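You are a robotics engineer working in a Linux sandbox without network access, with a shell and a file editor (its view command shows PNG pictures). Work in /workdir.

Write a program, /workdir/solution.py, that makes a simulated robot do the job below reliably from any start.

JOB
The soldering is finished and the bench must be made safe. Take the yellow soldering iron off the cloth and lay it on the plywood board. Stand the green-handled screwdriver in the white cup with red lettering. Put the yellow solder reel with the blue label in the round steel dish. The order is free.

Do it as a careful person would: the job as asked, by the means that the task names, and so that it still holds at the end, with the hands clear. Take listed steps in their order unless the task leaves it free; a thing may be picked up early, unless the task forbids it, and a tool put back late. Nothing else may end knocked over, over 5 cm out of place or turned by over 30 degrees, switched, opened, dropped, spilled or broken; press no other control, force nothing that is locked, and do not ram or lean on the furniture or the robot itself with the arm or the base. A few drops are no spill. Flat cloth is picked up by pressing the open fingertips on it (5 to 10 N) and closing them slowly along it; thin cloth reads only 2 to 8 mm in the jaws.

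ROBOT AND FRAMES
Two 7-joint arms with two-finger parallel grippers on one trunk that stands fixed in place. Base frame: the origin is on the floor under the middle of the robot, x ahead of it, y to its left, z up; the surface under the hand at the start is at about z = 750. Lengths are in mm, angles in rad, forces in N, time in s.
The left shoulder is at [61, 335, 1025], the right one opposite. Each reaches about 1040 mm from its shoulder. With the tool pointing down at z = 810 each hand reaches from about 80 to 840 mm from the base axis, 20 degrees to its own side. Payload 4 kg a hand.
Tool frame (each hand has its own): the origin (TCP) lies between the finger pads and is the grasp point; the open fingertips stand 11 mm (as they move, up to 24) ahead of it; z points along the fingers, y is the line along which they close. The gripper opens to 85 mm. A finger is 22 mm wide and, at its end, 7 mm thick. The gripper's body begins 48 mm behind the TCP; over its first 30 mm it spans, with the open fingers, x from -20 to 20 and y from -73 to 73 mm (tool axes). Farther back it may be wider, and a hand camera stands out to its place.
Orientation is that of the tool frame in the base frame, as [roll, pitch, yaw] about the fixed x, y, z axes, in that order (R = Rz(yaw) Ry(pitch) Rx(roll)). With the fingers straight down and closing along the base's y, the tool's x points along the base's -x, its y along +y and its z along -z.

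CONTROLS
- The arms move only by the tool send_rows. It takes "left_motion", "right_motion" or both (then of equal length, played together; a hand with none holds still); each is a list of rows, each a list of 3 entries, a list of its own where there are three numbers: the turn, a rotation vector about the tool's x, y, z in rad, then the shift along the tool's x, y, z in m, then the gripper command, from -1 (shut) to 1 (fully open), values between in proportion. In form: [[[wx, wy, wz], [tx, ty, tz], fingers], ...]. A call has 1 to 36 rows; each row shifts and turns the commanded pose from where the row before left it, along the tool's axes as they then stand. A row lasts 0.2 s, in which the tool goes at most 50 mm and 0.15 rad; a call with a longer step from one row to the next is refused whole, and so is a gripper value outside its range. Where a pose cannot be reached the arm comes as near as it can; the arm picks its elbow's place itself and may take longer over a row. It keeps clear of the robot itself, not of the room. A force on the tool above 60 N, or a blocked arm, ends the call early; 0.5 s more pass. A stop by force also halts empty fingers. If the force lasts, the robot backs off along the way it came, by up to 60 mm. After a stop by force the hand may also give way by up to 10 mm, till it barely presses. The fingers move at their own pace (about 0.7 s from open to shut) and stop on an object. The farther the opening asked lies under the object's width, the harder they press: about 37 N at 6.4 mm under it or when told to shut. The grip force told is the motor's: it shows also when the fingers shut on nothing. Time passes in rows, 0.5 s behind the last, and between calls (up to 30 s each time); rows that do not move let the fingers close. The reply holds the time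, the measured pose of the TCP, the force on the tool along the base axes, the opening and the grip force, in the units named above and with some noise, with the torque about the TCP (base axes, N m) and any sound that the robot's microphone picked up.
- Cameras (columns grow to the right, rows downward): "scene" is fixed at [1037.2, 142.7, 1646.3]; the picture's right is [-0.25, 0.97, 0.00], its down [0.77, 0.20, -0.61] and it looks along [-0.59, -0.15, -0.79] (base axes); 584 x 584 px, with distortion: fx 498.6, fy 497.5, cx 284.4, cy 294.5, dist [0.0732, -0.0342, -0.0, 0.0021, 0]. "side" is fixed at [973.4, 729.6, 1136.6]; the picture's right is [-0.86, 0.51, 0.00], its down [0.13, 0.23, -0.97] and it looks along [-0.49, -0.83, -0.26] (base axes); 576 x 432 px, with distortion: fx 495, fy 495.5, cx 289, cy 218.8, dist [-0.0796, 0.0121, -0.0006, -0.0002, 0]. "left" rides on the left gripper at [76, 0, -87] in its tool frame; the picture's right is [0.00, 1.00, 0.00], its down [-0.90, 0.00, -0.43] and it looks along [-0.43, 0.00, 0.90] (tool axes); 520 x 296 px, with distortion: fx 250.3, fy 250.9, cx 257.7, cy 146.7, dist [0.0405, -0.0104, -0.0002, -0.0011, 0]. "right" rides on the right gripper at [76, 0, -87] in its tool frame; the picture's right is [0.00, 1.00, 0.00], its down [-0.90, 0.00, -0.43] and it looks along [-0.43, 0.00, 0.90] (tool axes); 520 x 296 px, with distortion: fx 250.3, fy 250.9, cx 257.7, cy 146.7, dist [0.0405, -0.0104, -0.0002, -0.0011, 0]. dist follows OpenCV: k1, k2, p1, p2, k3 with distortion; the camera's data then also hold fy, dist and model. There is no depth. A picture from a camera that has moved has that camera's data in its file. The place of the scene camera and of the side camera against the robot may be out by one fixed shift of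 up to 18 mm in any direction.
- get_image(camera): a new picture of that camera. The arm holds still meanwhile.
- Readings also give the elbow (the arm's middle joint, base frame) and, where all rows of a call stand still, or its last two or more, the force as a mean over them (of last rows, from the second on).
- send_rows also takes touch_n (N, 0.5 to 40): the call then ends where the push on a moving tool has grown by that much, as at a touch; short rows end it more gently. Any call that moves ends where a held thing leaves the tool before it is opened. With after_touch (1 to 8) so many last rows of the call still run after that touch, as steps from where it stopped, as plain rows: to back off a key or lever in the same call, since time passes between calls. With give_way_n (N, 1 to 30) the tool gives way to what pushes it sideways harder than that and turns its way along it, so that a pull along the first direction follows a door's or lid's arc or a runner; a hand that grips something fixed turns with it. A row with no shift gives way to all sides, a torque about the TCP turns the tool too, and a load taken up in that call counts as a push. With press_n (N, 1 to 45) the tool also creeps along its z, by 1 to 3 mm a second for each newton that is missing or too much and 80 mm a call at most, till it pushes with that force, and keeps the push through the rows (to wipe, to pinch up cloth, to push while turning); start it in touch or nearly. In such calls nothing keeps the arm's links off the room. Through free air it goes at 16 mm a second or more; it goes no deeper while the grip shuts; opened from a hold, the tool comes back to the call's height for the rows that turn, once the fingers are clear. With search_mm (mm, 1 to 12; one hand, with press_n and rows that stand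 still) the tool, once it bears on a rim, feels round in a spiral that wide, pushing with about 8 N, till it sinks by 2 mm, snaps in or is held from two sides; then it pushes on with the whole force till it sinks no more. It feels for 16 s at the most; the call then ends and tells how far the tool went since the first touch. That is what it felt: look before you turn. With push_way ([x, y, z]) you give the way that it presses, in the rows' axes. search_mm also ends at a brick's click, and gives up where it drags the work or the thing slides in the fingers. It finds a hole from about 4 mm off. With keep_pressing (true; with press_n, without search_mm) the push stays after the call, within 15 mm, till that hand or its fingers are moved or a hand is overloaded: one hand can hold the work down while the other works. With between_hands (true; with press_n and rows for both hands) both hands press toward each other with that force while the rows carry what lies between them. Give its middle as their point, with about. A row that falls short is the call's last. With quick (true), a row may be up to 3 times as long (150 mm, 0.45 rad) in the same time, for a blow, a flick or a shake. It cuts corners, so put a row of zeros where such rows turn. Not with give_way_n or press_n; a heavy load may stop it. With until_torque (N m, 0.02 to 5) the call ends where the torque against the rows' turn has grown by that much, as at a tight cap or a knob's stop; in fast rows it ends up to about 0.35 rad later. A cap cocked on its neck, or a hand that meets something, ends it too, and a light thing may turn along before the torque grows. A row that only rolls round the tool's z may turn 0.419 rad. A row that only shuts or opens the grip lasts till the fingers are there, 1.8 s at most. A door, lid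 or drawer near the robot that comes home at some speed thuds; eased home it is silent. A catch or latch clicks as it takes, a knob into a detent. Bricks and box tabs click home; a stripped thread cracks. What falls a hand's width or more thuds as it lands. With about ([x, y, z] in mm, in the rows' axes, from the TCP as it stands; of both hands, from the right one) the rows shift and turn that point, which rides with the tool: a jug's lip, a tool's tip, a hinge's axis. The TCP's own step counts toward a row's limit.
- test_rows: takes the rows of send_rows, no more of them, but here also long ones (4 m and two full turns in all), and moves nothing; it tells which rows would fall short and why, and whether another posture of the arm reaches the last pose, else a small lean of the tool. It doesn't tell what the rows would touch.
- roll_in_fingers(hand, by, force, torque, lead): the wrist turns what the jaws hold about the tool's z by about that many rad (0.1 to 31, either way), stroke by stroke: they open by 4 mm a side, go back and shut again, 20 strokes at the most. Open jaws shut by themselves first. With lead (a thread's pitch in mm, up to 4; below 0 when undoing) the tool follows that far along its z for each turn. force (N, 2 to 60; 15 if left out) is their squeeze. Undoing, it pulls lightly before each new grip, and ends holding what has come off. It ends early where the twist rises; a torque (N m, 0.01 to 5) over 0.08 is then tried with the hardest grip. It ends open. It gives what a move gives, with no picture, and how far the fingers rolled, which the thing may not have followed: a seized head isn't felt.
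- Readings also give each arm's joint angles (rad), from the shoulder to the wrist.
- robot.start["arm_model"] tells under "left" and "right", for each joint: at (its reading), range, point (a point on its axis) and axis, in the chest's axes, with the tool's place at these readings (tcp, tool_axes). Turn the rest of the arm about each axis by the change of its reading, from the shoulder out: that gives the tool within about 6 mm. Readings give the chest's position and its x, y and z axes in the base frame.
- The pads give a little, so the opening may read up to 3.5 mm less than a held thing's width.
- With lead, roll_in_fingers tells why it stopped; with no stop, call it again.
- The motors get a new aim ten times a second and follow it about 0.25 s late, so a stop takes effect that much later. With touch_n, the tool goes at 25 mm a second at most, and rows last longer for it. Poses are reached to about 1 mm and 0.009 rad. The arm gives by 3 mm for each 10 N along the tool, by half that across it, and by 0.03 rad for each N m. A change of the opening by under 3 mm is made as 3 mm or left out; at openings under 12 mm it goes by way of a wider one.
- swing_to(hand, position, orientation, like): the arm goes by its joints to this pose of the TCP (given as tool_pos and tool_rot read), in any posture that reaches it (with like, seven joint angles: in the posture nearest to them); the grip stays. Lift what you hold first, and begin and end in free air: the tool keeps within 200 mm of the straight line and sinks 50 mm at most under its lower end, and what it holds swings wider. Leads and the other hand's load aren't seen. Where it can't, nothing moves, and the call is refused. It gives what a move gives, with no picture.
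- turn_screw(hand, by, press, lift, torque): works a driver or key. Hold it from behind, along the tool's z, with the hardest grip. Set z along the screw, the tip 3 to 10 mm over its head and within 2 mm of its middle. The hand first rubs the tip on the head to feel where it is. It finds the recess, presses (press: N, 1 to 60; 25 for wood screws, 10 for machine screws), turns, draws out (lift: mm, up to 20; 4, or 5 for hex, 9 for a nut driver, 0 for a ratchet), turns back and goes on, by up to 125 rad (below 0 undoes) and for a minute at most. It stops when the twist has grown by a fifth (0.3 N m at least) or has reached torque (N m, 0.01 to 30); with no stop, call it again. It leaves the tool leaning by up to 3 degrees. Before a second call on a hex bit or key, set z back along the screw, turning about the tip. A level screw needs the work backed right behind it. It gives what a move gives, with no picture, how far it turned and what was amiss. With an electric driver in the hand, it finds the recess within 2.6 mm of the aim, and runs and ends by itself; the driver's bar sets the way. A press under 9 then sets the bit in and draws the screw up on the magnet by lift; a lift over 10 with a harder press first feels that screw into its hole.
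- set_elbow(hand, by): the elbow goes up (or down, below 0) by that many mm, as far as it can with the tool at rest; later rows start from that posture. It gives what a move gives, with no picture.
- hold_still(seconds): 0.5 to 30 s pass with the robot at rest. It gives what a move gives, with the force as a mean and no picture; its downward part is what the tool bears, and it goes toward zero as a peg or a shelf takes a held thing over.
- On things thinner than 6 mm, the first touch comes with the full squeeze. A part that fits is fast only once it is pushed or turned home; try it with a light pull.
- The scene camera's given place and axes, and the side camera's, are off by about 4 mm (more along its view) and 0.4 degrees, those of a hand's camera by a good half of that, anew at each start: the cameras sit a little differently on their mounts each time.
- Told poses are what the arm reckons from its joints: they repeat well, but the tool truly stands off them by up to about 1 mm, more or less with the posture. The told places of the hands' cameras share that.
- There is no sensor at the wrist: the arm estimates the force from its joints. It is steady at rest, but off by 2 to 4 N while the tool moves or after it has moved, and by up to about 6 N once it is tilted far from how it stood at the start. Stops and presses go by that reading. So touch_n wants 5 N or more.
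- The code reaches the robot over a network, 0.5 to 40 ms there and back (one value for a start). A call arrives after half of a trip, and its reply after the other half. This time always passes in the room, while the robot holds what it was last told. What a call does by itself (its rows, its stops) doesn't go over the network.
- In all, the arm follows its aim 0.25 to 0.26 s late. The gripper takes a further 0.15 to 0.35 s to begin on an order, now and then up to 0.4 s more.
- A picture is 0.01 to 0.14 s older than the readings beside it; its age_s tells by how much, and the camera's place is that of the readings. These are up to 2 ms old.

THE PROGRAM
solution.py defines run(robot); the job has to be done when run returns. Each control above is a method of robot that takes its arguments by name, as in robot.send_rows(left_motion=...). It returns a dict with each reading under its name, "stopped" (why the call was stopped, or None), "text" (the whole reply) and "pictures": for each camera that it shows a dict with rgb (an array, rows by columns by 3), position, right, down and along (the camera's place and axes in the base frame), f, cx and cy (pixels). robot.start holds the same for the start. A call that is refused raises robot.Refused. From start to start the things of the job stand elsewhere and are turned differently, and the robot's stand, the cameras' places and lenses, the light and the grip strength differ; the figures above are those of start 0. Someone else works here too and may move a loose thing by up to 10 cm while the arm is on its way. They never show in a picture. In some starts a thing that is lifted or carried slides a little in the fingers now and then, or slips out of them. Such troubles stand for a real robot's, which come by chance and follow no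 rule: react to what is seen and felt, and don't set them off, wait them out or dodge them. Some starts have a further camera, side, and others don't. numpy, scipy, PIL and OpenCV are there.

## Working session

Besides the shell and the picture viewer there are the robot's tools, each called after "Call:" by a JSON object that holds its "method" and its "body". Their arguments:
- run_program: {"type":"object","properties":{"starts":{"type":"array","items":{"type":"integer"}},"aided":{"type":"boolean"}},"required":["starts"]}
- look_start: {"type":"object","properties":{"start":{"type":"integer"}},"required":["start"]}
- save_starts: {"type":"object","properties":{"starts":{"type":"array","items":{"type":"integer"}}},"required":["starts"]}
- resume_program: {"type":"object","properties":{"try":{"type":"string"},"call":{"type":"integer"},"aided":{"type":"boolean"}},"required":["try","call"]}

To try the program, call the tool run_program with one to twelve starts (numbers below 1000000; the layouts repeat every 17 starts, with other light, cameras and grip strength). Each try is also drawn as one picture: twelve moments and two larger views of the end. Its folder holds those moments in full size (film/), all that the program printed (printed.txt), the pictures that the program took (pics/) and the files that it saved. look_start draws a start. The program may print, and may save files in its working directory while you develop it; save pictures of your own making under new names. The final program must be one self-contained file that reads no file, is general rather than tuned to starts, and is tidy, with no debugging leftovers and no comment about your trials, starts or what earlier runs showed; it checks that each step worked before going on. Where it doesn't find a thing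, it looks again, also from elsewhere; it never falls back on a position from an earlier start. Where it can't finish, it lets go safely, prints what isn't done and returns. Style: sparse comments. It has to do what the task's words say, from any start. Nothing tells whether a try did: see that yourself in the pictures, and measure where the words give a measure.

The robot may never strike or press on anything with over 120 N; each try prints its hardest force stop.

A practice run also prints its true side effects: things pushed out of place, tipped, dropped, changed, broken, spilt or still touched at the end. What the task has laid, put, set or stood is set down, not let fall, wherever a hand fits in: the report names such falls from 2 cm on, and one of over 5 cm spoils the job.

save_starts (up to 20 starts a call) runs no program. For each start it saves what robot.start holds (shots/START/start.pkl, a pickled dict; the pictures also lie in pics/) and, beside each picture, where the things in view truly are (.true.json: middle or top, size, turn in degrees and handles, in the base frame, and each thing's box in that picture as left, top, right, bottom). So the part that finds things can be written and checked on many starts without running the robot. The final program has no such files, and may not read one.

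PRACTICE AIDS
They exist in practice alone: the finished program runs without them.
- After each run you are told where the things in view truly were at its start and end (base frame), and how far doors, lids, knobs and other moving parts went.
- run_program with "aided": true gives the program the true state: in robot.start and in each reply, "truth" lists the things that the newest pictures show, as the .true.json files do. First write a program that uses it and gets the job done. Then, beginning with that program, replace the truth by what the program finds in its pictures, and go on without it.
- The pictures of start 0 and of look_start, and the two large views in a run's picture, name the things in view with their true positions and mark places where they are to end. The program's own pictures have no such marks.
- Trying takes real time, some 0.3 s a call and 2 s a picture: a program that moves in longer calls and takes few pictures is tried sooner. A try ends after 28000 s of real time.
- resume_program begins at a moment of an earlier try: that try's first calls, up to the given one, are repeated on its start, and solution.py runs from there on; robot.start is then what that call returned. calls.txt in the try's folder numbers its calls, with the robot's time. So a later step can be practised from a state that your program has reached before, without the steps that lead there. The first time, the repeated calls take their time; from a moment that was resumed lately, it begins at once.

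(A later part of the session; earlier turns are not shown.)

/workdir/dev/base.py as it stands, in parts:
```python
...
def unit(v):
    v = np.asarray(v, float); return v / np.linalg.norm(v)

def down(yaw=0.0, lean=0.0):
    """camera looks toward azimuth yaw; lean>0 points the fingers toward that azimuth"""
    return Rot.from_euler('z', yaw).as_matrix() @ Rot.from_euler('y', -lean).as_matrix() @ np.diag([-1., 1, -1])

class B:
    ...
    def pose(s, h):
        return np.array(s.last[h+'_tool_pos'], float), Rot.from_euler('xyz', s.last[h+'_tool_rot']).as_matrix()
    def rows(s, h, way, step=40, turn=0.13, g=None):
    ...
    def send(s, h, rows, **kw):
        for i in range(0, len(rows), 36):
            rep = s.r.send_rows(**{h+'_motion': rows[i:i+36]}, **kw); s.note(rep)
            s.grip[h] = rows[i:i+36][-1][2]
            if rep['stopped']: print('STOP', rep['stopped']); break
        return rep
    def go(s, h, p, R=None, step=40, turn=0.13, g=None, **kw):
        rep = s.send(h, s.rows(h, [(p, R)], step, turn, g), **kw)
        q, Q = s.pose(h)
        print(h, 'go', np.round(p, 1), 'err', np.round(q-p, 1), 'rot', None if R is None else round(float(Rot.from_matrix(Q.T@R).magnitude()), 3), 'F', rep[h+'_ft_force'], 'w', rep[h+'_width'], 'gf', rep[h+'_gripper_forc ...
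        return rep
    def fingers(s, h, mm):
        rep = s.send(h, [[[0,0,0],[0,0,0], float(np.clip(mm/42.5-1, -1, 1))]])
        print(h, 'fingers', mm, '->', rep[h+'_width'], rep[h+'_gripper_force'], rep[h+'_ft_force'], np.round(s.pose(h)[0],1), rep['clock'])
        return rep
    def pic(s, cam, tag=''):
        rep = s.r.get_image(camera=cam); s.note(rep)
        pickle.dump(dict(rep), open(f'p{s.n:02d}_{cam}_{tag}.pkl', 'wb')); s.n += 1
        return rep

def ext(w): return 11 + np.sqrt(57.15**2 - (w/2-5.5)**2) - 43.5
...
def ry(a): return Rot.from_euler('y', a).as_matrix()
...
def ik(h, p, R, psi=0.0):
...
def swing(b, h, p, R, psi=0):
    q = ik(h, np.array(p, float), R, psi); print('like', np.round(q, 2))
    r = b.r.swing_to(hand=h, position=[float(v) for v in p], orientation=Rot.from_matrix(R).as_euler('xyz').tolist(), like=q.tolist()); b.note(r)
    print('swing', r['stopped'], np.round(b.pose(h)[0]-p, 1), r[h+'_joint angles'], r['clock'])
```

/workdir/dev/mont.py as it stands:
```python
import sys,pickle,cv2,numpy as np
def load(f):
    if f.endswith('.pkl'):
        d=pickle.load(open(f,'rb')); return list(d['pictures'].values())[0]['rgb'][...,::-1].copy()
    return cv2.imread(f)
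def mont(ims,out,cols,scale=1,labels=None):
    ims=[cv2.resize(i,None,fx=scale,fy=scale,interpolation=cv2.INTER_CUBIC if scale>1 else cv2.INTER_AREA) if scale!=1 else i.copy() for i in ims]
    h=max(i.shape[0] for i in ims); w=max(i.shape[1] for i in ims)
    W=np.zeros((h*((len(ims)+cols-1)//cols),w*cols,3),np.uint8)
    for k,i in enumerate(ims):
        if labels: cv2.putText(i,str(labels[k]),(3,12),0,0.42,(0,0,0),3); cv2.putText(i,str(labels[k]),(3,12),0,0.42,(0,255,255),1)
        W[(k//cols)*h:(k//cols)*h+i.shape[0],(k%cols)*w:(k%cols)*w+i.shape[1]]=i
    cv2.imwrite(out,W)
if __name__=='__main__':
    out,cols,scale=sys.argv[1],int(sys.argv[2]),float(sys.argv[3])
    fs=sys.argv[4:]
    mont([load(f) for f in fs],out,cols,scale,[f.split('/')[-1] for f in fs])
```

View /workdir/viz/a.png

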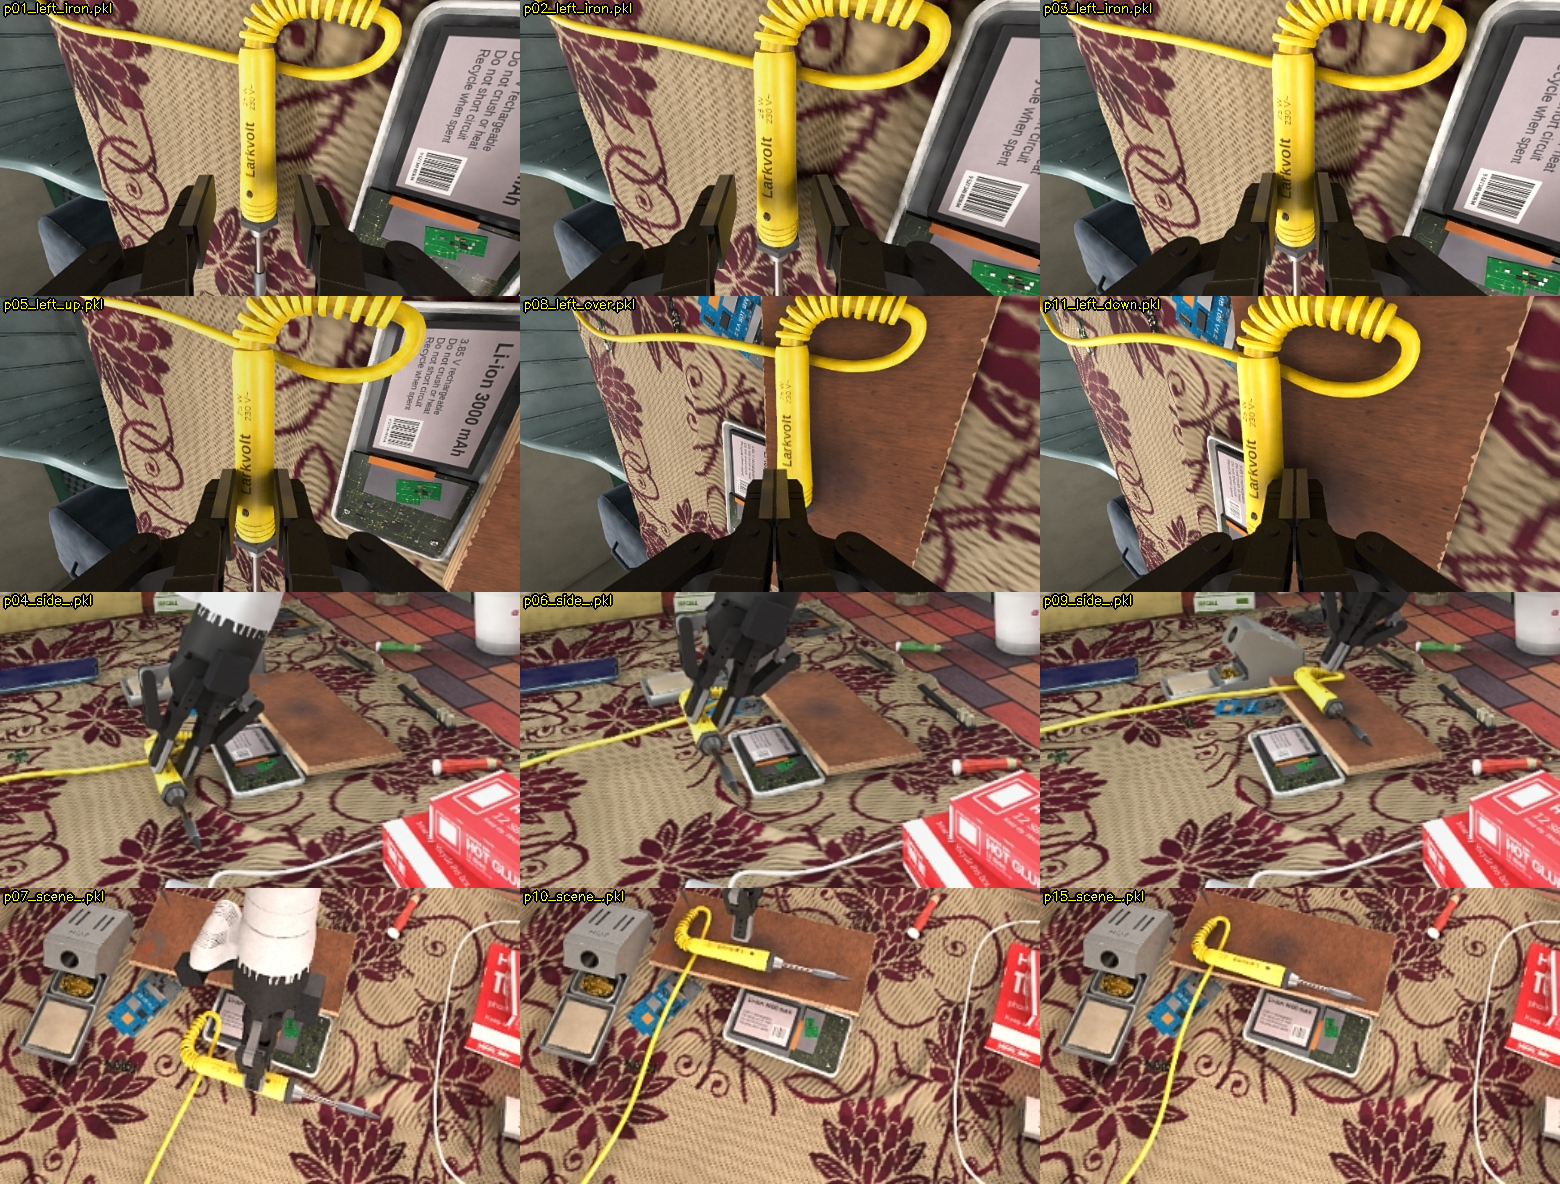

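```bash
cd /workdir; cat dev/base.py > solution.py; cat >> solution.py <<'E'

def run(robot):
    b = B(robot); h='left'
    def ori(th):
        z=np.array([np.sin(th),0,-np.cos(th)]); x=np.array([0,-1.,0]); return np.c_[x,np.cross(z,x),z]
    def low(w):
        p,R=b.pose(h)
        return min((p+R@[sx*11,sy*(w/2+t),ext(w)])[2] for sx in(-1,1) for sy in(-1,1) for t in (0,7))
    def probe(c,R,w):
        z=R[:,2]; c=np.array(c,float)
        b.go(h,c-z*70,R); b.go(h,c-z*38,R)
        b.send(h,b.rows(h,[(c-z*10,R)],1.5),touch_n=6); print('  touch low',round(low(w),1),b.last['left_ft_force'])
        b.send(h,[[[0,0,0],[0,0,0],b.grip[h]]]*8,press_n=10); print('  press low',round(low(w),1),b.last['left_ft_force'], b.pose(h)[0])
    R=ori(np.radians(26))
    b.fingers(h,40)
    swing(b,h,[470,300,950],R)
    probe([480,290,762],R,40)
    b.go(h,[600,200,900],R)
    probe([830,190,762],R,40)
    b.go(h,[780,100,860],R)
    c=np.array([872,45,762.]); z=R[:,2]
    probe(c,R,40)
    b.pic(h,'a'); b.pic('side')
    b.fingers(h,26)
    b.send(h,[[[0,0,0],[0,0,0],b.grip[h]]]*8,press_n=10); print('  press low',round(low(26),1),b.last['left_ft_force'], b.pose(h)[0])
    b.pic(h,'b')
    b.fingers(h,0); b.pic(h,'c'); b.pic('side')
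    p=b.pose(h)[0]; print('e', (p-c)@z+ext(21))
    def tr(): print([(b.truth[k]['centre'],b.truth[k]['yaw'],b.truth[k]['tilt'],b.truth[k]['foot_top_z']) for k in ('soldering iron','plywood work board')])
    tr()
    b.go(h,p+[-5,0,15],R,step=5); b.go(h,p+[-20,0,40],R,step=10); b.pic(h,'up'); b.pic('side')
    tr()
    R2=ori(np.radians(33)); g=R.T@(c-p)
    c2=np.array([712,-40,780.])
    b.go(h,c2-R2@g+[0,0,20],R2,step=15); b.pic(h,'over'); b.pic('side')
    tr()
    b.go(h,c2-R2@g+[0,0,-8],R2,step=1.5,touch_n=6); b.pic(h,'down'); b.pic('side')
    tr()
    b.fingers(h,32); p=b.pose(h)[0]
    b.go(h,p-R2[:,2]*80,R2,step=15); b.pic(h,'after');
    tr()
    swing(b,h,[450,300,1000],down(np.pi)); b.pic('scene')
    r=robot.hold_still(seconds=10); b.pic('scene')
    tr()
E
```

```text
(no output)
```

Call:
{"method": "run_program", "body": {"starts": [0], "aided": true}}

```text
start 0: the program ran to its end; ended at 62 s after 41 calls; force stops 0; side effects: none; picture: runs/005_start0/film.png
truly, at the start (base frame, mm): soldering iron middle [854.0, 65.0, 762.0], turned 90.0 degrees; plywood work board middle [694.0, -20.0, 761.0], turned 90.0 degrees; green screwdriver middle [472.0, -157.0, 756.0], turned 148.0 degrees; white tool cup middle [342.0, -108.0, 803.0], turned 13.0 degrees; solder reel middle [323.0, 194.0, 763.0], turned 86.0 degrees; steel parts dish middle [403.0, 108.0, 757.0], turned -59.0 degrees; red screwdriver middle [575.0, 175.0, 756.0], turned 160.0 degrees; black board brush middle [555.0, 15.0, 758.0], turned 87.0 degrees
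truly, at the end (base frame, mm): soldering iron middle [698.0, -16.0, 778.0], turned 92.0 degrees; plywood work board middle [694.0, -20.0, 761.0], turned 90.0 degrees; green screwdriver middle [472.0, -157.0, 756.0], turned 148.0 degrees; white tool cup middle [342.0, -108.0, 803.0], turned 13.0 degrees; solder reel middle [323.0, 194.0, 763.0], turned 86.0 degrees; steel parts dish middle [403.0, 108.0, 757.0], turned -59.0 degrees; dark phone mid-frame middle [350.0, 400.0, 753.0], turned 90.0 degrees; red glue box middle [675.0, 360.0, 810.0], turned 95.0 degrees; red screwdriver middle [575.0, 175.0, 756.0], turned 160.0 degrees; red tool kit box middle [690.0, 352.0, 771.0], turned 84.0 degrees; white usb cable middle [724.0, 390.0, 754.0]; black board brush middle [555.0, 15.0, 758.0], turned 87.0 degrees; white charger middle [804.0, 338.0, 762.0], turned -180.0 degrees
truly, parts that move: near board screw turns from 0 (shut) to 360 (open) degrees: 0 at the start, 0 to 0 on the way, 0 at the end; far board screw turns from 0 (shut) to 360 (open) degrees: 0 at the start, 0 to 0 on the way, 0 at the end; tweezers leg turns from 0 (shut) to 5 (open) degrees: -0 at the start, -0 to -0 on the way, -0 at the end
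841.3  45.  824.9] err [ 0.4 -0.7 -0.1] rot 0.006 F [0.5, -0.1, -0.4] w 40.3 gf 0.1 q [0.431, 1.243, 0.084, 0.508, 0.119, 0.983, 1.101] t 25.1
left go [855.3  45.  796.2] err [ 0.6 -0.8  2.7] rot 0.008 F [0.2, -1.8, -1.9] w 40.3 gf 0.0 q [0.421, 1.318, 0.082, 0.424, 0.117, 0.979, 1.108] t 25.8
STOP stopped in row 14 (left hand): the force on the tool changed by as much as was asked; the commanded pose now lies on the row's line, as far along as the tool got
  touch low 753.3 [3.4, -3.7, 0.4]
  press low 754.1 [-3.2, -0.6, 9.9] [862.9  44.3 786.4]
left fingers 26 -> 25.6 0.0 [3.6, -1.9, 3.6] [863.8  44.3 780.1] 32.5
  press low 748.6 [-2.0, 1.5, 10.1] [865.6  44.5 779.1]
left fingers 0 -> 22.0 36.8 [-1.2, 0.5, 9.4] [866.2  43.9 778.5] 36.0
e 7.058202771277941
[([857.0, 65.0, 762.0], 90.0, 1, [747.0, 777.0]), ([694.0, -20.0, 761.0], 90.0, 7, [750.0, 772.0])]
left go [861.2  43.9 793.5] err [ 0.   0.1 -7.8] rot 0.006 F [2.5, -1.5, -2.6] w 22.0 gf 36.7 q [0.415, 1.381, 0.082, 0.316, 0.117, 1.035, 1.117] t 37.5
left go [846.2  43.9 818.5] err [0.  0.6 0. ] rot 0.005 F [1.2, -1.1, -2.5] w 22.0 gf 37.2 q [0.428, 1.257, 0.079, 0.501, 0.124, 0.969, 1.103] t 38.8
[([837.0, 65.0, 802.0], 90.0, 2, [787.0, 817.0]), ([694.0, -20.0, 761.0], 90.0, 7, [750.0, 772.0])]
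left go [704.2 -41.1 815.7] err [ 0.8 -0.1  0.1] rot 0.004 F [1.7, 0.8, -2.2] w 21.6 gf 36.9 q [0.799, 0.988, 0.288, 1.222, 0.237, 0.51, 0.698] t 41.8
[([697.0, -16.0, 799.0], 91.0, 6, [781.0, 818.0]), ([694.0, -20.0, 761.0], 90.0, 7, [750.0, 772.0])]
STOP stopped in row 15 (left hand): the force on the tool changed by as much as was asked; the commanded pose now lies on the row's line, as far along as the tool got
left go [704.2 -41.1 787.7] err [ 0.6  0.2 10.8] rot 0.003 F [2.4, -0.2, 0.5] w 21.6 gf 36.3 q [0.801, 1.014, 0.293, 1.232, 0.237, 0.473, 0.681] t 45.5
[([697.0, -16.0, 782.0], 91.0, 6, [764.0, 800.0]), ([694.0, -20.0, 761.0], 90.0, 7, [750.0, 772.0])]
left fingers 32 -> 32.4 0.1 [1.9, -0.3, 0.2] [704.9 -41.1 798.7] 46.7
left go [661.3 -41.1 865.8] err [-0.6  0.4 -1.5] rot 0.008 F [1.2, -0.2, -2.7] w 32.4 gf 0.0 q [0.88, 0.853, 0.319, 1.347, 0.26, 0.541, 0.651] t 48.5
[([698.0, -16.0, 778.0], 92.0, 7, [760.0, 797.0]), ([694.0, -20.0, 761.0], 90.0, 7, [750.0, 772.0])]
like [ 0.09  0.25  0.    1.73 -0.    1.17 -0.09]
swing None [-0.3 -0.1 -0.2] [0.087, 0.243, 0.017, 1.733, -0.005, 1.162, -0.068] 51.3
[([698.0, -16.0, 778.0], 92.0, 7, [760.0, 797.0]), ([694.0, -20.0, 761.0], 90.0, 7, [750.0, 772.0])]
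```

```bash
cd /workdir; cat runs/005_start0/printed.txt | cut -c1-200 | head -32
```

```text
left fingers 40 -> 40.3 0.1 [-0.1, 0.2, -0.1] [ 429.5  163.2 1139.4] 1.4
like [0.13 0.11 0.   2.21 0.15 0.37 1.31]
swing None [0.5 0.3 0.2] [0.024, 0.113, -0.087, 2.208, 0.164, 0.374, 1.323] 5.8
left go [449.3 290.  824.9] err [-0.3  0.  -0.3] rot 0.004 F [1.4, -0.1, -1.0] w 40.3 gf 0.1 q [0.36, 0.436, 0.265, 2.457, 0.243, -0.194, 1.182] t 7.1
left go [463.3 290.  796.2] err [-0.6 -0.8 -0.1] rot 0.006 F [2.5, -1.7, -0.9] w 40.3 gf 0.2 q [0.332, 0.552, 0.251, 2.438, 0.248, -0.295, 1.171] t 7.8
STOP stopped in row 14 (left hand): the force on the tool changed by as much as was asked; the commanded pose now lies on the row's line, as far along as the tool got
  touch low 748.7 [0.1, -0.5, -0.1]
  press low 747.3 [-3.4, -1.3, 10.4] [469.4 290.  779.6]
left go [600 200 900] err [ 1.3 -1.6 -1.7] rot 0.009 F [-0.9, 0.0, -1.5] w 40.3 gf 0.1 q [0.41, 0.494, 0.136, 1.854, 0.202, 0.363, 1.093] t 15.0
left go [799.3 190.  824.9] err [ 0.2  0.2 -1. ] rot 0.008 F [-0.2, -1.6, -1.9] w 40.3 gf 0.1 q [0.241, 0.977, 0.037, 1.119, 0.117, 0.611, 1.271] t 16.8
left go [813.3 190.  796.2] err [-0.   0.2 -0.2] rot 0.003 F [0.5, -0.3, -0.6] w 40.3 gf 0.0 q [0.239, 1.042, 0.04, 1.072, 0.119, 0.586, 1.26] t 17.6
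STOP stopped in row 11 (left hand): the force on the tool changed by as much as was asked; the commanded pose now lies on the row's line, as far along as the tool got
  touch low 756.7 [3.7, 1.0, 2.3]
  press low 756.4 [-2.5, 1.7, 10.7] [819.7 189.4 788.7]
left go [780 100 860] err [ 1.4  0.9 -7.2] rot 0.006 F [0.8, -1.2, 0.1] w 40.3 gf 0.1 q [0.414, 0.958, 0.094, 1.059, 0.14, 0.703, 1.107] t 23.9
left go [841.3  45.  824.9] err [ 0.4 -0.7 -0.1] rot 0.006 F [0.5, -0.1, -0.4] w 40.3 gf 0.1 q [0.431, 1.243, 0.084, 0.508, 0.119, 0.983, 1.101] t 25.1
left go [855.3  45.  796.2] err [ 0.6 -0.8  2.7] rot 0.008 F [0.2, -1.8, -1.9] w 40.3 gf 0.0 q [0.421, 1.318, 0.082, 0.424, 0.117, 0.979, 1.108] t 25.8
STOP stopped in row 14 (left hand): the force on the tool changed by as much as was asked; the commanded pose now lies on the row's line, as far along as the tool got
  touch low 753.3 [3.4, -3.7, 0.4]
  press low 754.1 [-3.2, -0.6, 9.9] [862.9  44.3 786.4]
left fingers 26 -> 25.6 0.0 [3.6, -1.9, 3.6] [863.8  44.3 780.1] 32.5
  press low 748.6 [-2.0, 1.5, 10.1] [865.6  44.5 779.1]
left fingers 0 -> 22.0 36.8 [-1.2, 0.5, 9.4] [866.2  43.9 778.5] 36.0
e 7.058202771277941
[([857.0, 65.0, 762.0], 90.0, 1, [747.0, 777.0]), ([694.0, -20.0, 761.0], 90.0, 7, [750.0, 772.0])]
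left go [861.2  43.9 793.5] err [ 0.   0.1 -7.8] rot 0.006 F [2.5, -1.5, -2.6] w 22.0 gf 36.7 q [0.415, 1.381, 0.082, 0.316, 0.117, 1.035, 1.117] t 37.5
left go [846.2  43.9 818.5] err [0.  0.6 0. ] rot 0.005 F [1.2, -1.1, -2.5] w 22.0 gf 37.2 q [0.428, 1.257, 0.079, 0.501, 0.124, 0.969, 1.103] t 38.8
[([837.0, 65.0, 802.0], 90.0, 2, [787.0, 817.0]), ([694.0, -20.0, 761.0], 90.0, 7, [750.0, 772.0])]
left go [704.2 -41.1 815.7] err [ 0.8 -0.1  0.1] rot 0.004 F [1.7, 0.8, -2.2] w 21.6 gf 36.9 q [0.799, 0.988, 0.288, 1.222, 0.237, 0.51, 0.698] t 41.8
[([697.0, -16.0, 799.0], 91.0, 6, [781.0, 818.0]), ([694.0, -20.0, 761.0], 90.0, 7, [750.0, 772.0])]
STOP stopped in row 15 (left hand): the force on the tool changed by as much as was asked; the commanded pose now lies on the row's line, as far along as the tool got
left go [704.2 -41.1 787.7] err [ 0.6  0.2 10.8] rot 0.003 F [2.4, -0.2, 0.5] w 21.6 gf 36.3 q [0.801, 1.014, 0.293, 1.232, 0.237, 0.473, 0.681] t 45.5
```

```bash
cd /workdir; cat dev/base.py > solution.py; cat >> solution.py <<'E'

def run(robot):
    b = B(robot); h='left'
    def tr(*ks): print('TRUE',[(b.truth[k]['centre'],b.truth[k]['yaw'],b.truth[k]['tilt'],b.truth[k]['foot_top_z']) for k in ks])
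    R=down(np.pi/2)
    RD=('solder reel','steel parts dish')
    c=np.array(b.truth['solder reel']['centre'])
    swing(b,h,[c[0],c[1],960],R)
    b.fingers(h,70)
    for i in range(4):
        c=np.array(b.truth['solder reel']['centre'])
        b.go(h,[c[0],c[1],830],R); b.pic(h,'r'); b.pic('scene'); tr(*RD)
        if np.linalg.norm(c-b.truth['solder reel']['centre'])<2 and i: break
    b.go(h,[c[0],c[1],766+ext(52)],R,step=15); b.pic(h,'around'); tr(*RD)
    b.fingers(h,0); b.pic(h,'held'); tr(*RD)
    b.go(h,[c[0],c[1],835],R,step=15); b.pic(h,'up'); b.pic('side'); tr(*RD)
    d=np.array(b.truth['steel parts dish']['centre'])+[2,2,0]
    b.go(h,[d[0],d[1],825],R,step=15); b.pic(h,'over'); tr(*RD)
    b.go(h,[d[0],d[1],803],R,step=15); b.pic(h,'over2'); tr(*RD)
    b.go(h,[d[0],d[1],780],R,step=1.5,touch_n=6); b.pic(h,'in'); b.pic('side'); tr(*RD)
    b.fingers(h,64); b.go(h,[d[0],d[1]+40,860],R,step=15) if False else None
    b.go(h,[d[0],d[1],860],R,step=15); b.pic(h,'after'); b.pic('side'); tr(*RD)
    b.go(h,[350,450,1050],R)
    h='right'
    SC=('green screwdriver','white tool cup')
    t=b.truth['green screwdriver']; a=np.radians(t['yaw']); u=np.array([np.cos(a),np.sin(a),0]); up=np.array([0,0,1.])
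    be=np.radians(30); z=np.sin(be)*u-np.cos(be)*up; x=np.cos(be)*u+np.sin(be)*up; R=np.c_[x,np.cross(z,x),z]
    corner=np.array(t['centre'])-u*40; corner[2]=750
    p=corner-R@[-11,0,ext(32)]
    b.fingers(h,32)
    swing(b,h,p-z*60+up*150,R)
    b.go(h,p-z*70,R); b.pic(h,'pre'); tr(*SC)
    b.go(h,p-z*8,R,step=15); b.pic(h,'pre2'); tr(*SC)
    b.go(h,p+z*5,R,step=1.5,touch_n=6)
    b.fingers(h,0); b.pic(h,'held'); b.pic('side'); tr(*SC)
    p,R=b.pose(h); tip=R.T@(np.array(t['centre'])+u*56-p); ax=R.T@u; print('tip',tip,'ax',ax)
    b.go(h,p+up*30,R,step=10); b.go(h,p+up*200,R,step=25); b.pic(h,'up'); b.pic('side'); tr(*SC)
    cup=np.array(b.truth['white tool cup']['centre'])
    ga=np.radians(20); ta=np.pi/2-be-ga
    a=np.radians(0); v=np.array([np.cos(a),np.sin(a),0])   # the hand is on the +v side
    for a in np.radians([-60,-30,0,30,60,90,120,150,180,210,240,270]):
        v=np.array([np.cos(a),np.sin(a),0]); z=-np.sin(ta)*v-np.cos(ta)*up; x=np.cos(ta)*v-np.sin(ta)*up; R2=np.c_[x,np.cross(z,x),z]
        q=ik(h,cup+up*60,R2); print(round(np.degrees(a)),None if q is None else np.round(q,2))
    a=np.radians(70); v=np.array([np.cos(a),np.sin(a),0]); z=-np.sin(ta)*v-np.cos(ta)*up; x=np.cos(ta)*v-np.sin(ta)*up; R2=np.c_[x,np.cross(z,x),z]
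    goal=cup+v*10; goal[2]=757
    p2=goal-R2@tip
    b.go(h,p2+up*120,R2,step=25); b.pic(h,'over'); b.pic('side'); b.pic('scene'); tr(*SC)
    b.go(h,p2+up*20,R2,step=10); b.pic(h,'in'); b.pic('side'); tr(*SC)
    b.go(h,p2-up*10,R2,step=1.5,touch_n=5); b.pic(h,'in2'); b.pic('side'); b.pic('scene'); tr(*SC)
    b.fingers(h,26); b.pic(h,'open'); tr(*SC)
    p,R=b.pose(h)
    b.go(h,p-R[:,2]*30+up*20,R,step=8); b.go(h,p-R[:,2]*80+up*40,R,step=20); b.pic(h,'after'); b.pic('side'); b.pic('scene'); tr(*SC)
    robot.hold_still(seconds=5); b.pic('scene'); tr(*SC)
E
```

```text
(no output)
```

Call:
{"method": "run_program", "body": {"starts": [0], "aided": true}}

```text
start 0: the program ran to its end; ended at 66 s after 61 calls; force stops 0; side effects: parts dish was pushed out of place; parts dish is still touched; picture: runs/006_start0/film.png
truly, at the start (base frame, mm): soldering iron middle [854.0, 65.0, 762.0], turned 90.0 degrees; plywood work board middle [694.0, -20.0, 761.0], turned 90.0 degrees; green screwdriver middle [472.0, -157.0, 756.0], turned 148.0 degrees; white tool cup middle [342.0, -108.0, 803.0], turned 13.0 degrees; solder reel middle [323.0, 194.0, 763.0], turned 86.0 degrees; steel parts dish middle [403.0, 108.0, 757.0], turned -59.0 degrees; red screwdriver middle [575.0, 175.0, 756.0], turned 160.0 degrees; black board brush middle [555.0, 15.0, 758.0], turned 87.0 degrees
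truly, at the end (base frame, mm): soldering iron middle [854.0, 65.0, 762.0], turned 90.0 degrees; plywood work board middle [694.0, -20.0, 761.0], turned 90.0 degrees; green screwdriver middle [342.0, -108.0, 794.0], turned 64.0 degrees; white tool cup middle [342.0, -108.0, 803.0], turned 13.0 degrees; solder reel middle [313.0, 195.0, 763.0], turned 81.0 degrees; steel parts dish middle [351.0, 449.0, 1032.0], turned -62.0 degrees; black board brush middle [555.0, 15.0, 758.0], turned 87.0 degrees; dark phone mid-frame middle [350.0, 400.0, 753.0], turned 90.0 degrees; steel tweezers middle [564.0, -160.0, 754.0], turned 93.0 degrees; tweezers leg middle [570.0, -170.0, 754.0], turned to -0.0 degrees (shut 0.0, open 5.0); red screwdriver middle [575.0, 175.0, 756.0], turned 160.0 degrees; flux tin middle [380.0, -400.0, 760.0], turned 90.0 degrees; red glue box middle [675.0, 360.0, 810.0], turned 95.0 degrees; pale phone mid-frame middle [590.0, -380.0, 753.0], turned 95.0 degrees
truly, parts that move: tweezers leg turns from 0 (shut) to 5 (open) degrees: -0 at the start, -0 to -0 on the way, -0 at the end
9, -0.8] w 14.4 gf 36.5 q [0.079, 0.944, -0.075, 1.314, -0.271, 1.311, 2.573] t 43.2
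right go [ 508.2 -180.   976.7] err [-0.7 -0.6  0.3] rot 0.002 F [1.5, 1.8, -2.1] w 14.4 gf 36.6 q [0.072, 0.737, -0.091, 1.134, -0.271, 1.676, 2.457] t 45.3
TRUE [([472.0, -157.0, 958.0], 148.0, 5, [949.0, 968.0]), ([342.0, -108.0, 803.0], 13.0, 0, [750.0, 855.0])]
-60 [ 0.14  0.59 -0.    2.05 -0.8   0.98 -0.57]
-30 [ 0.27  0.71 -0.    1.75 -0.51  1.25 -0.49]
0 [ 0.44  0.81 -0.    1.52 -0.28  1.47 -0.32]
30 [ 0.62  0.86 -0.    1.41 -0.06  1.57 -0.08]
60 [0.81 0.84 0.   1.44 0.15 1.54 0.18]
90 [ 0.99  0.77 -0.    1.61  0.37  1.39  0.4 ]
120 [ 1.14  0.66 -0.    1.87  0.61  1.15  0.54]
150 [ 1.25  0.54 -0.    2.18  0.97  0.87  0.56]
180 [1.22 0.43 0.   2.5  1.66 0.65 0.33]
210 None
240 None
270 [ 0.1   0.47  0.    2.37 -1.32  0.72 -0.46]
right go [ 340.2 -112.6  976.9] err [ 0.4  0.9 -1. ] rot 0.007 F [-0.1, -0.7, 1.9] w 14.4 gf 36.8 q [1.042, 0.658, 0.314, 1.412, 0.122, 1.717, 0.469] t 48.7
TRUE [([340.0, -114.0, 929.0], 69.0, 71, [874.0, 985.0]), ([342.0, -108.0, 803.0], 13.0, 0, [750.0, 855.0])]
right go [ 340.2 -112.6  876.9] err [ 0.1 -0.5 -0.9] rot 0.006 F [-1.3, -0.8, 0.9] w 14.0 gf 36.9 q [1.033, 0.794, 0.302, 1.522, 0.084, 1.48, 0.436] t 51.4
TRUE [([341.0, -113.0, 830.0], 67.0, 73, [774.0, 886.0]), ([342.0, -108.0, 803.0], 13.0, 0, [750.0, 855.0])]
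STOP stopped in row 19 (right hand): the force on the tool changed by as much as was asked; the commanded pose now lies on the row's line, as far along as the tool got
right go [ 340.2 -112.6  846.9] err [-0.  -0.8  6.4] rot 0.004 F [-0.1, -0.4, 2.0] w 14.0 gf 36.8 q [1.025, 0.834, 0.29, 1.531, 0.077, 1.438, 0.433] t 55.9
TRUE [([340.0, -114.0, 808.0], 68.0, 73, [752.0, 864.0]), ([342.0, -108.0, 803.0], 13.0, 0, [750.0, 855.0])]
right fingers 26 -> 26.3 0.1 [-0.2, -0.2, 1.7] [ 340.2 -113.4  853.3] 57.2
TRUE [([342.0, -108.0, 794.0], 64.0, 58, [746.0, 842.0]), ([342.0, -108.0, 803.0], 13.0, 0, [750.0, 855.0])]
right go [346.9 -95.3 896.3] err [0.1 0.2 0.6] rot 0.001 F [-2.0, -0.1, -1.4] w 26.3 gf 0.0 q [1.028, 0.798, 0.286, 1.426, 0.084, 1.576, 0.438] t 59.0
right go [358.  -65.2 954.6] err [ 0.9  0.4 -0.6] rot 0.001 F [-1.8, 0.6, 0.3] w 26.3 gf 0.1 q [1.028, 0.789, 0.281, 1.229, 0.091, 1.782, 0.452] t 60.3
TRUE [([342.0, -108.0, 794.0], 64.0, 58, [746.0, 842.0]), ([342.0, -108.0, 803.0], 13.0, 0, [750.0, 855.0])]
TRUE [([342.0, -108.0, 794.0], 64.0, 58, [746.0, 842.0]), ([342.0, -108.0, 803.0], 13.0, 0, [750.0, 855.0])]
```

```bash
cd /workdir; cat runs/006_start0/printed.txt | cut -c1-190 | head -52;  ls runs/006_start0/*.pkl | xargs -n1 basename | tr '\n' ' '
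```

```text
like [ 0.49  0.09 -0.    2.07  0.    0.98  1.08]
swing None [0.  0.  0.5] [0.389, 0.082, -0.087, 2.075, 0.007, 0.981, 1.094] 5.1
left fingers 70 -> 70.6 0.1 [1.3, -0.8, -0.6] [322.9 194.1 959.5] 6.3
left go [323. 194. 830.] err [-0.4  0.3 -0.5] rot 0.008 F [0.7, -0.3, -2.8] w 70.6 gf 0.0 q [0.487, 0.367, 0.012, 2.292, 0.0, 0.489, 1.1] t 7.6
TRUE [([323.0, 194.0, 763.0], 86.0, 0, [750.0, 776.0]), ([403.0, 108.0, 757.0], -59.0, 0, [750.0, 764.0])]
left go [323. 194. 830.] err [0.6 0.1 1.2] rot 0.007 F [2.1, 1.1, -0.9] w 70.6 gf 0.1 q [0.473, 0.36, 0.005, 2.295, -0.009, 0.482, 1.114] t 8.5
TRUE [([323.0, 194.0, 763.0], 86.0, 0, [750.0, 776.0]), ([403.0, 108.0, 757.0], -59.0, 0, [750.0, 764.0])]
left go [323.  194.  786.8] err [-1.6 -0.4  3.4] rot 0.011 F [-2.8, -1.4, 10.0] w 72.0 gf 4.3 q [0.463, 0.485, -0.007, 2.328, -0.01, 0.339, 1.108] t 9.7
TRUE [([323.0, 194.0, 763.0], 86.0, 0, [750.0, 776.0]), ([403.0, 108.0, 757.0], -59.0, 0, [750.0, 764.0])]
STOP stopped in row 1 (left hand): the held thing left the tool; the commanded pose is now the measured one
left fingers 0 -> 22.0 26.6 [3.3, -1.2, 4.0] [323.4 193.9 789.2] 12.5
TRUE [([318.0, 195.0, 763.0], 82.0, 0, [750.0, 776.0]), ([403.0, 108.0, 757.0], -59.0, 0, [750.0, 764.0])]
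left go [323. 194. 835.] err [-0.4 -0.1 -0.7] rot 0.004 F [0.4, 0.9, 0.5] w 0.0 gf 26.1 q [0.461, 0.353, -0.01, 2.29, 0.002, 0.501, 1.101] t 13.9
TRUE [([313.0, 195.0, 763.0], 81.0, 0, [750.0, 776.0]), ([403.0, 108.0, 757.0], -59.0, 0, [750.0, 764.0])]
left go [405. 110. 825.] err [ 0.5  0.2 -1.2] rot 0.006 F [1.5, 0.3, -0.5] w 0.0 gf 26.7 q [0.555, 0.552, -0.01, 1.941, 0.005, 0.654, 0.997] t 16.2
TRUE [([313.0, 195.0, 763.0], 81.0, 0, [750.0, 776.0]), ([403.0, 108.0, 757.0], -59.0, 0, [750.0, 764.0])]
left go [405. 110. 803.] err [-0.6  0.   0.2] rot 0.007 F [0.4, 0.2, -0.3] w 0.0 gf 26.8 q [0.562, 0.588, -0.009, 1.967, 0.016, 0.583, 0.991] t 17.2
TRUE [([313.0, 195.0, 763.0], 81.0, 0, [750.0, 776.0]), ([403.0, 108.0, 757.0], -59.0, 0, [750.0, 764.0])]
left go [405. 110. 780.] err [-0.3 -0.3 -1.2] rot 0.005 F [-0.2, -1.7, 1.9] w 0.0 gf 27.0 q [0.552, 0.646, -0.016, 1.974, 0.016, 0.524, 0.997] t 21.0
TRUE [([313.0, 195.0, 763.0], 81.0, 0, [750.0, 776.0]), ([403.0, 108.0, 757.0], -59.0, 0, [750.0, 764.0])]
left fingers 64 -> 66.2 0.1 [0.7, -1.7, 0.5] [404.7 109.7 778.9] 26.6
left go [405. 110. 860.] err [-0.4  0.5 -0.1] rot 0.003 F [1.9, -1.3, -0.8] w 66.2 gf 0.1 q [0.559, 0.476, -0.005, 1.911, 0.0, 0.752, 1.011] t 28.3
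TRUE [([313.0, 195.0, 763.0], 81.0, 0, [750.0, 776.0]), ([405.0, 111.0, 841.0], -62.0, 2, [833.0, 850.0])]
left go [ 350  450 1050] err [ 0.5 -1.4  1.4] rot 0.004 F [-0.3, -0.3, -1.4] w 66.2 gf 0.0 q [-0.119, 0.019, 0.281, 1.826, -0.005, 1.297, 1.974] t 31.1
right fingers 32 -> 32.0 0.0 [-0.1, -0.5, 1.2] [ 345.9 -147.7 1169.5] 32.5
like [ 0.1   0.8   0.    1.   -0.31  1.76  2.5 ]
swing None [ 0.4 -0.1 -0.3] [0.065, 0.798, -0.044, 1.009, -0.286, 1.752, 2.491] 35.1
right go [ 537.6 -198.   836.6] err [-1.2  0.5  0.6] rot 0.004 F [2.0, 1.8, 1.0] w 32.0 gf 0.1 q [0.059, 0.949, -0.044, 1.173, -0.274, 1.45, 2.587] t 36.4
TRUE [([472.0, -157.0, 756.0], 148.0, 2, [746.0, 766.0]), ([342.0, -108.0, 803.0], 13.0, 0, [750.0, 855.0])]
right go [ 511.3 -181.5  782.9] err [-0.2 -0.3 -1. ] rot 0.005 F [2.6, -0.1, -0.2] w 32.0 gf 0.0 q [0.079, 0.99, -0.065, 1.302, -0.278, 1.283, 2.595] t 38.0
TRUE [([472.0, -157.0, 756.0], 148.0, 2, [746.0, 766.0]), ([342.0, -108.0, 803.0], 13.0, 0, [750.0, 855.0])]
STOP stopped in row 9 (right hand): the force on the tool changed by as much as was asked; the commanded pose now lies on the row's line, as far along as the tool got
right go [ 505.8 -178.1  771.7] err [ 2.3 -1.9  3.9] rot 0.006 F [3.1, 2.6, -0.9] w 32.0 gf 0.0 q [0.08, 0.988, -0.068, 1.328, -0.278, 1.25, 2.597] t 40.8
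right fingers 0 -> 14.4 36.4 [3.4, 0.9, 1.0] [ 508.2 -180.   776.7] 41.9
TRUE [([472.0, -157.0, 756.0], 148.0, 2, [746.0, 766.0]), ([342.0, -108.0, 803.0], 13.0, 0, [750.0, 855.0])]
tip [75.66548038  0.07594409 66.94817053] ax [ 0.86880931 -0.00238074  0.4951411 ]
right go [ 508.2 -180.   806.7] err [-0.6  0.2 -0.9] rot 0.008 F [1.5, 1.9, -0.8] w 14.4 gf 36.5 q [0.079, 0.944, -0.075, 1.314, -0.271, 1.311, 2.573] t 43.2
right go [ 508.2 -180.   976.7] err [-0.7 -0.6  0.3] rot 0.002 F [1.5, 1.8, -2.1] w 14.4 gf 36.6 q [0.072, 0.737, -0.091, 1.134, -0.271, 1.676, 2.457] t 45.3
TRUE [([472.0, -157.0, 958.0], 148.0, 5, [949.0, 968.0]), ([342.0, -108.0, 803.0], 13.0, 0, [750.0, 855.0])]
-60 [ 0.14  0.59 -0.    2.05 -0.8   0.98 -0.57]
-30 [ 0.27  0.71 -0.    1.75 -0.51  1.25 -0.49]
0 [ 0.44  0.81 -0.    1.52 -0.28  1.47 -0.32]
30 [ 0.62  0.86 -0.    1.41 -0.06  1.57 -0.08]
60 [0.81 0.84 0.   1.44 0.15 1.54 0.18]
90 [ 0.99  0.77 -0.    1.61  0.37  1.39  0.4 ]
120 [ 1.14  0.66 -0.    1.87  0.61  1.15  0.54]
150 [ 1.25  0.54 -0.    2.18  0.97  0.87  0.56]
180 [1.22 0.43 0.   2.5  1.66 0.65 0.33]
210 None
240 None
270 [ 0.1   0.47  0.    2.37 -1.32  0.72 -0.46]
right go [ 340.2 -112.6  976.9] err [ 0.4  0.9 -1. ] rot 0.007 F [-0.1, -0.7, 1.9] w 14.4 gf 36.8 q [1.042, 0.658, 0.314, 1.412, 0.122, 1.717, 0.469] t 48.7
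p00_left_r.pkl p01_scene_.pkl p02_left_r.pkl p03_scene_.pkl p04_left_around.pkl p05_left_held.pkl p06_left_up.pkl p07_side_.pkl p08_left_over.pkl p09_left_over2.pkl p10_left_in.pkl p11_side_.pkl p12_left_after.pkl p13_side_.pkl p14_right_pre.pkl p15_right_pre2.pkl p16_right_held.pkl p17_side_.pkl p18_right_up.pkl p19_side_.pkl p20_right_over.pkl p21_side_.pkl p22_scene_.pkl p23_right_in.pkl p24_side_.pkl p25_right_in2.pkl p26_side_.pkl p27_scene_.pkl p28_right_open.pkl p29_right_after.pkl p30_side_.pkl p31_scene_.pkl p32_scene_.pkl 
```

```bash
cd /workdir/runs/006_start0; python3 - <<'E'
import sys; sys.path.insert(0,'/workdir/dev')
from mont import *
import glob
g=lambda n: glob.glob(f'p{n:02d}*')[0]
A=[2,4,5,14,16,20,23,25,29]
ims=[load(g(n)) for n in A]+[cv2.resize(load(g(n))[130:290,200:480],(520,296)) for n in (17,26,30)]
mont(ims,'/workdir/viz/a.png',3,1,[g(n) for n in A+[17,26,30]])
E
```

```text
(no output)
```

View /workdir/viz/a.png

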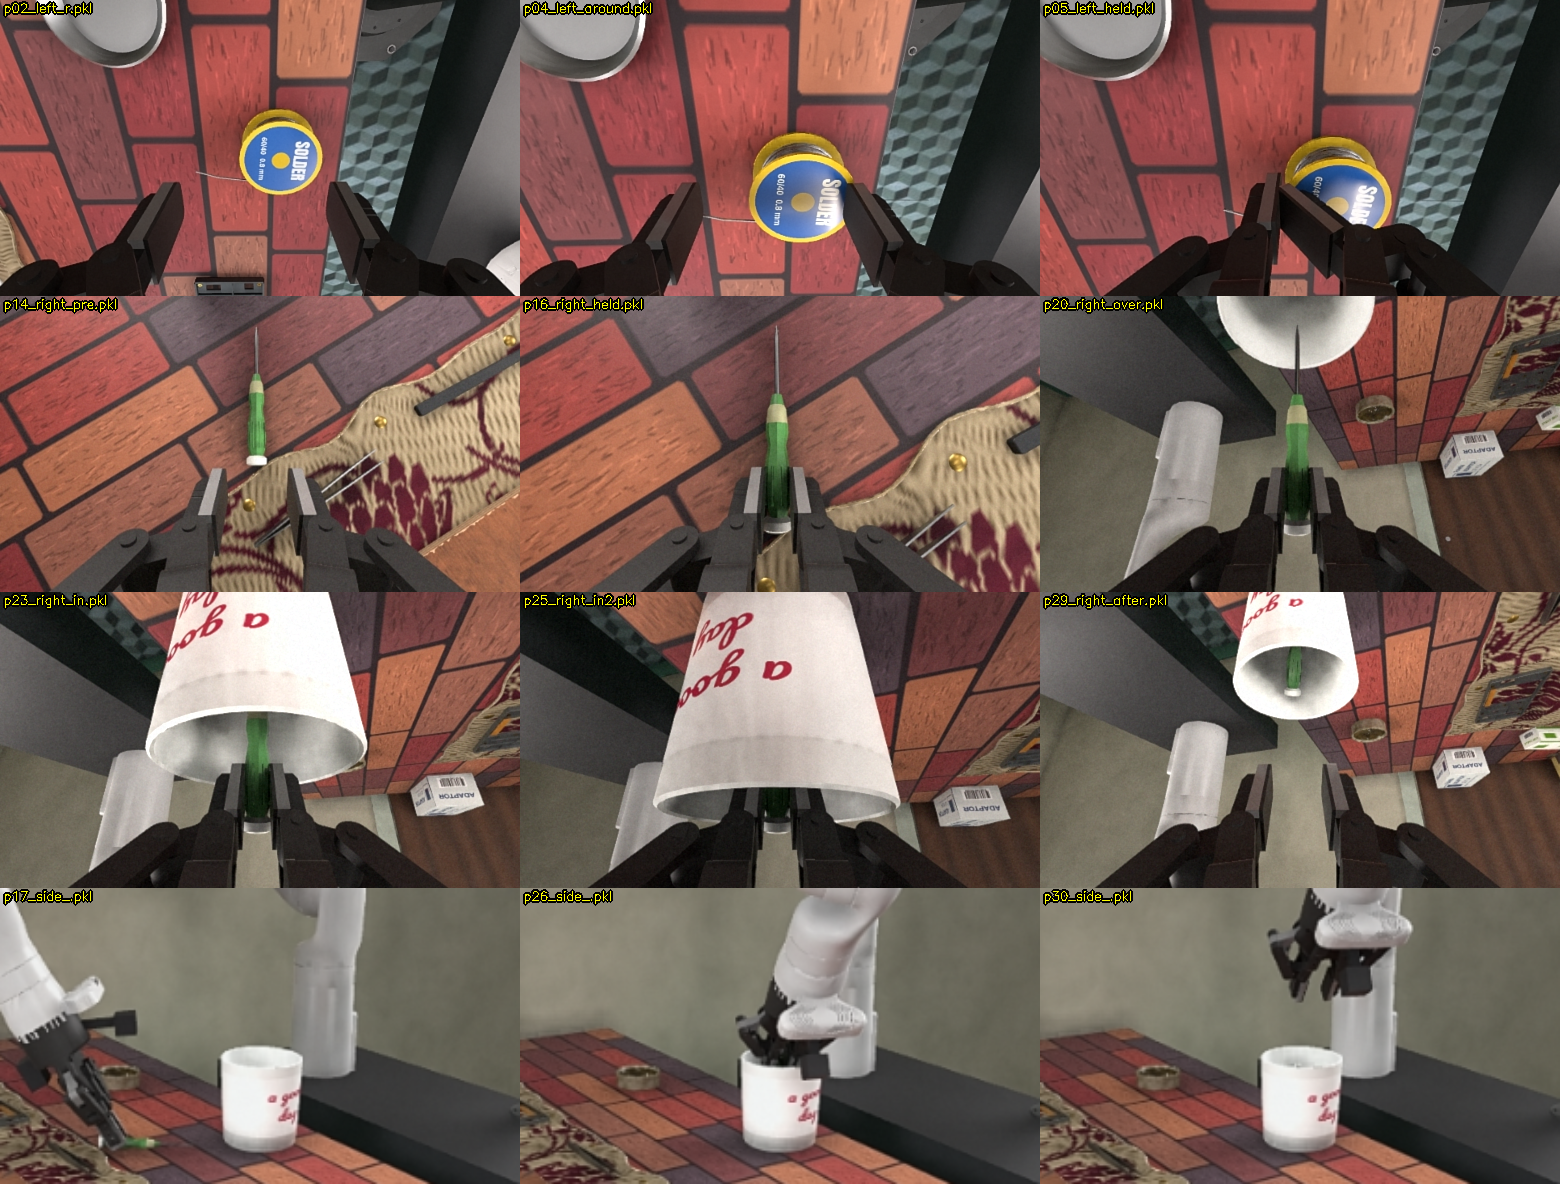

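Call:
{"method": "save_starts", "body": {"starts": [17,18,19,20,21,22,23,24,25,26,27,28,29,30,31,32,33,34,35,36]}}

```text
shots/17: start.pkl, pics/000_scene.true.json, pics/000_right.true.json, pics/000_left.true.json, pics/000_side.true.json
shots/18: start.pkl, pics/000_scene.true.json, pics/000_right.true.json, pics/000_left.true.json, pics/000_side.true.json
shots/19: start.pkl, pics/000_scene.true.json, pics/000_right.true.json, pics/000_left.true.json, pics/000_side.true.json
shots/20: start.pkl, pics/000_scene.true.json, pics/000_right.true.json, pics/000_left.true.json, pics/000_side.true.json
shots/21: start.pkl, pics/000_scene.true.json, pics/000_right.true.json, pics/000_left.true.json, pics/000_side.true.json
shots/22: start.pkl, pics/000_scene.true.json, pics/000_right.true.json, pics/000_left.true.json, pics/000_side.true.json
shots/23: start.pkl, pics/000_scene.true.json, pics/000_right.true.json, pics/000_left.true.json, pics/000_side.true.json
shots/24: start.pkl, pics/000_scene.true.json, pics/000_right.true.json, pics/000_left.true.json, pics/000_side.true.json
shots/25: start.pkl, pics/000_scene.true.json, pics/000_right.true.json, pics/000_left.true.json, pics/000_side.true.json
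shots/26: start.pkl, pics/000_scene.true.json, pics/000_right.true.json, pics/000_left.true.json, pics/000_side.true.json
shots/27: start.pkl, pics/000_scene.true.json, pics/000_right.true.json, pics/000_left.true.json, pics/000_side.true.json
shots/28: start.pkl, pics/000_scene.true.json, pics/000_right.true.json, pics/000_left.true.json, pics/000_side.true.json
shots/29: start.pkl, pics/000_scene.true.json, pics/000_right.true.json, pics/000_left.true.json, pics/000_side.true.json
shots/30: start.pkl, pics/000_scene.true.json, pics/000_right.true.json, pics/000_left.true.json, pics/000_side.true.json
shots/31: start.pkl, pics/000_scene.true.json, pics/000_right.true.json, pics/000_left.true.json, pics/000_side.true.json
shots/32: start.pkl, pics/000_scene.true.json, pics/000_right.true.json, pics/000_left.true.json, pics/000_side.true.json
shots/33: start.pkl, pics/000_scene.true.json, pics/000_right.true.json, pics/000_left.true.json, pics/000_side.true.json
shots/34: start.pkl, pics/000_scene.true.json, pics/000_right.true.json, pics/000_left.true.json, pics/000_side.true.json
shots/35: start.pkl, pics/000_scene.true.json, pics/000_right.true.json, pics/000_left.true.json, pics/000_side.true.json
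shots/36: start.pkl, pics/000_scene.true.json, pics/000_right.true.json, pics/000_left.true.json, pics/000_side.true.json
```

```bash
cd /workdir; cat dev/base.py > solution.py; cat >> solution.py <<'E'

def run(robot):
    b = B(robot)
    cam = np.array([76, 0, -87.]); al = unit([-0.43, 0.0, 0.90]); dn = unit([-0.9,0,-0.43])
    def pose(c, dist, yaw, lean=0):
        R = down(yaw, lean)
        return np.array(c) - R@(cam + dist*unit(al-0.25*dn)), R
    def look(h, name, dist, yaw, lean=0, dz=0):
        p,R=pose(np.array(b.truth[name]['centre'])+[0,0,dz],dist,yaw,lean)
        b.go(h,p,R); b.pic(h,name.split()[-1])
    swing(b,'right',[330,-480,1100],down(np.pi))
    swing(b,'left',[400,200,1100],down(np.pi)); b.pic('left','survey')
    look('left','solder reel',230,np.pi)
    look('left','steel parts dish',230,np.pi)
    b.go('left',[450,150,1000],down(np.pi/2))
    look('left','plywood work board',330,np.pi/2)
    R=down(np.pi/2); R=ry(-0.45)@R
    c=np.array(b.truth['soldering iron']['centre'])+[18,-20,0]
    b.go('left',c-R[:,2]*140,R); b.pic('left','iron')
    b.go('left',[450,300,1050],down(np.pi/2))
    b.go('left',[330,480,1100],down(np.pi)); b.pic('scene','free')
    b.go('right',[400,-100,1100],down(np.pi)); b.pic('right','survey')
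    look('right','white tool cup',240,np.pi,0,52)
    look('right','green screwdriver',250,np.pi)
E
```

```text
(no output)
```

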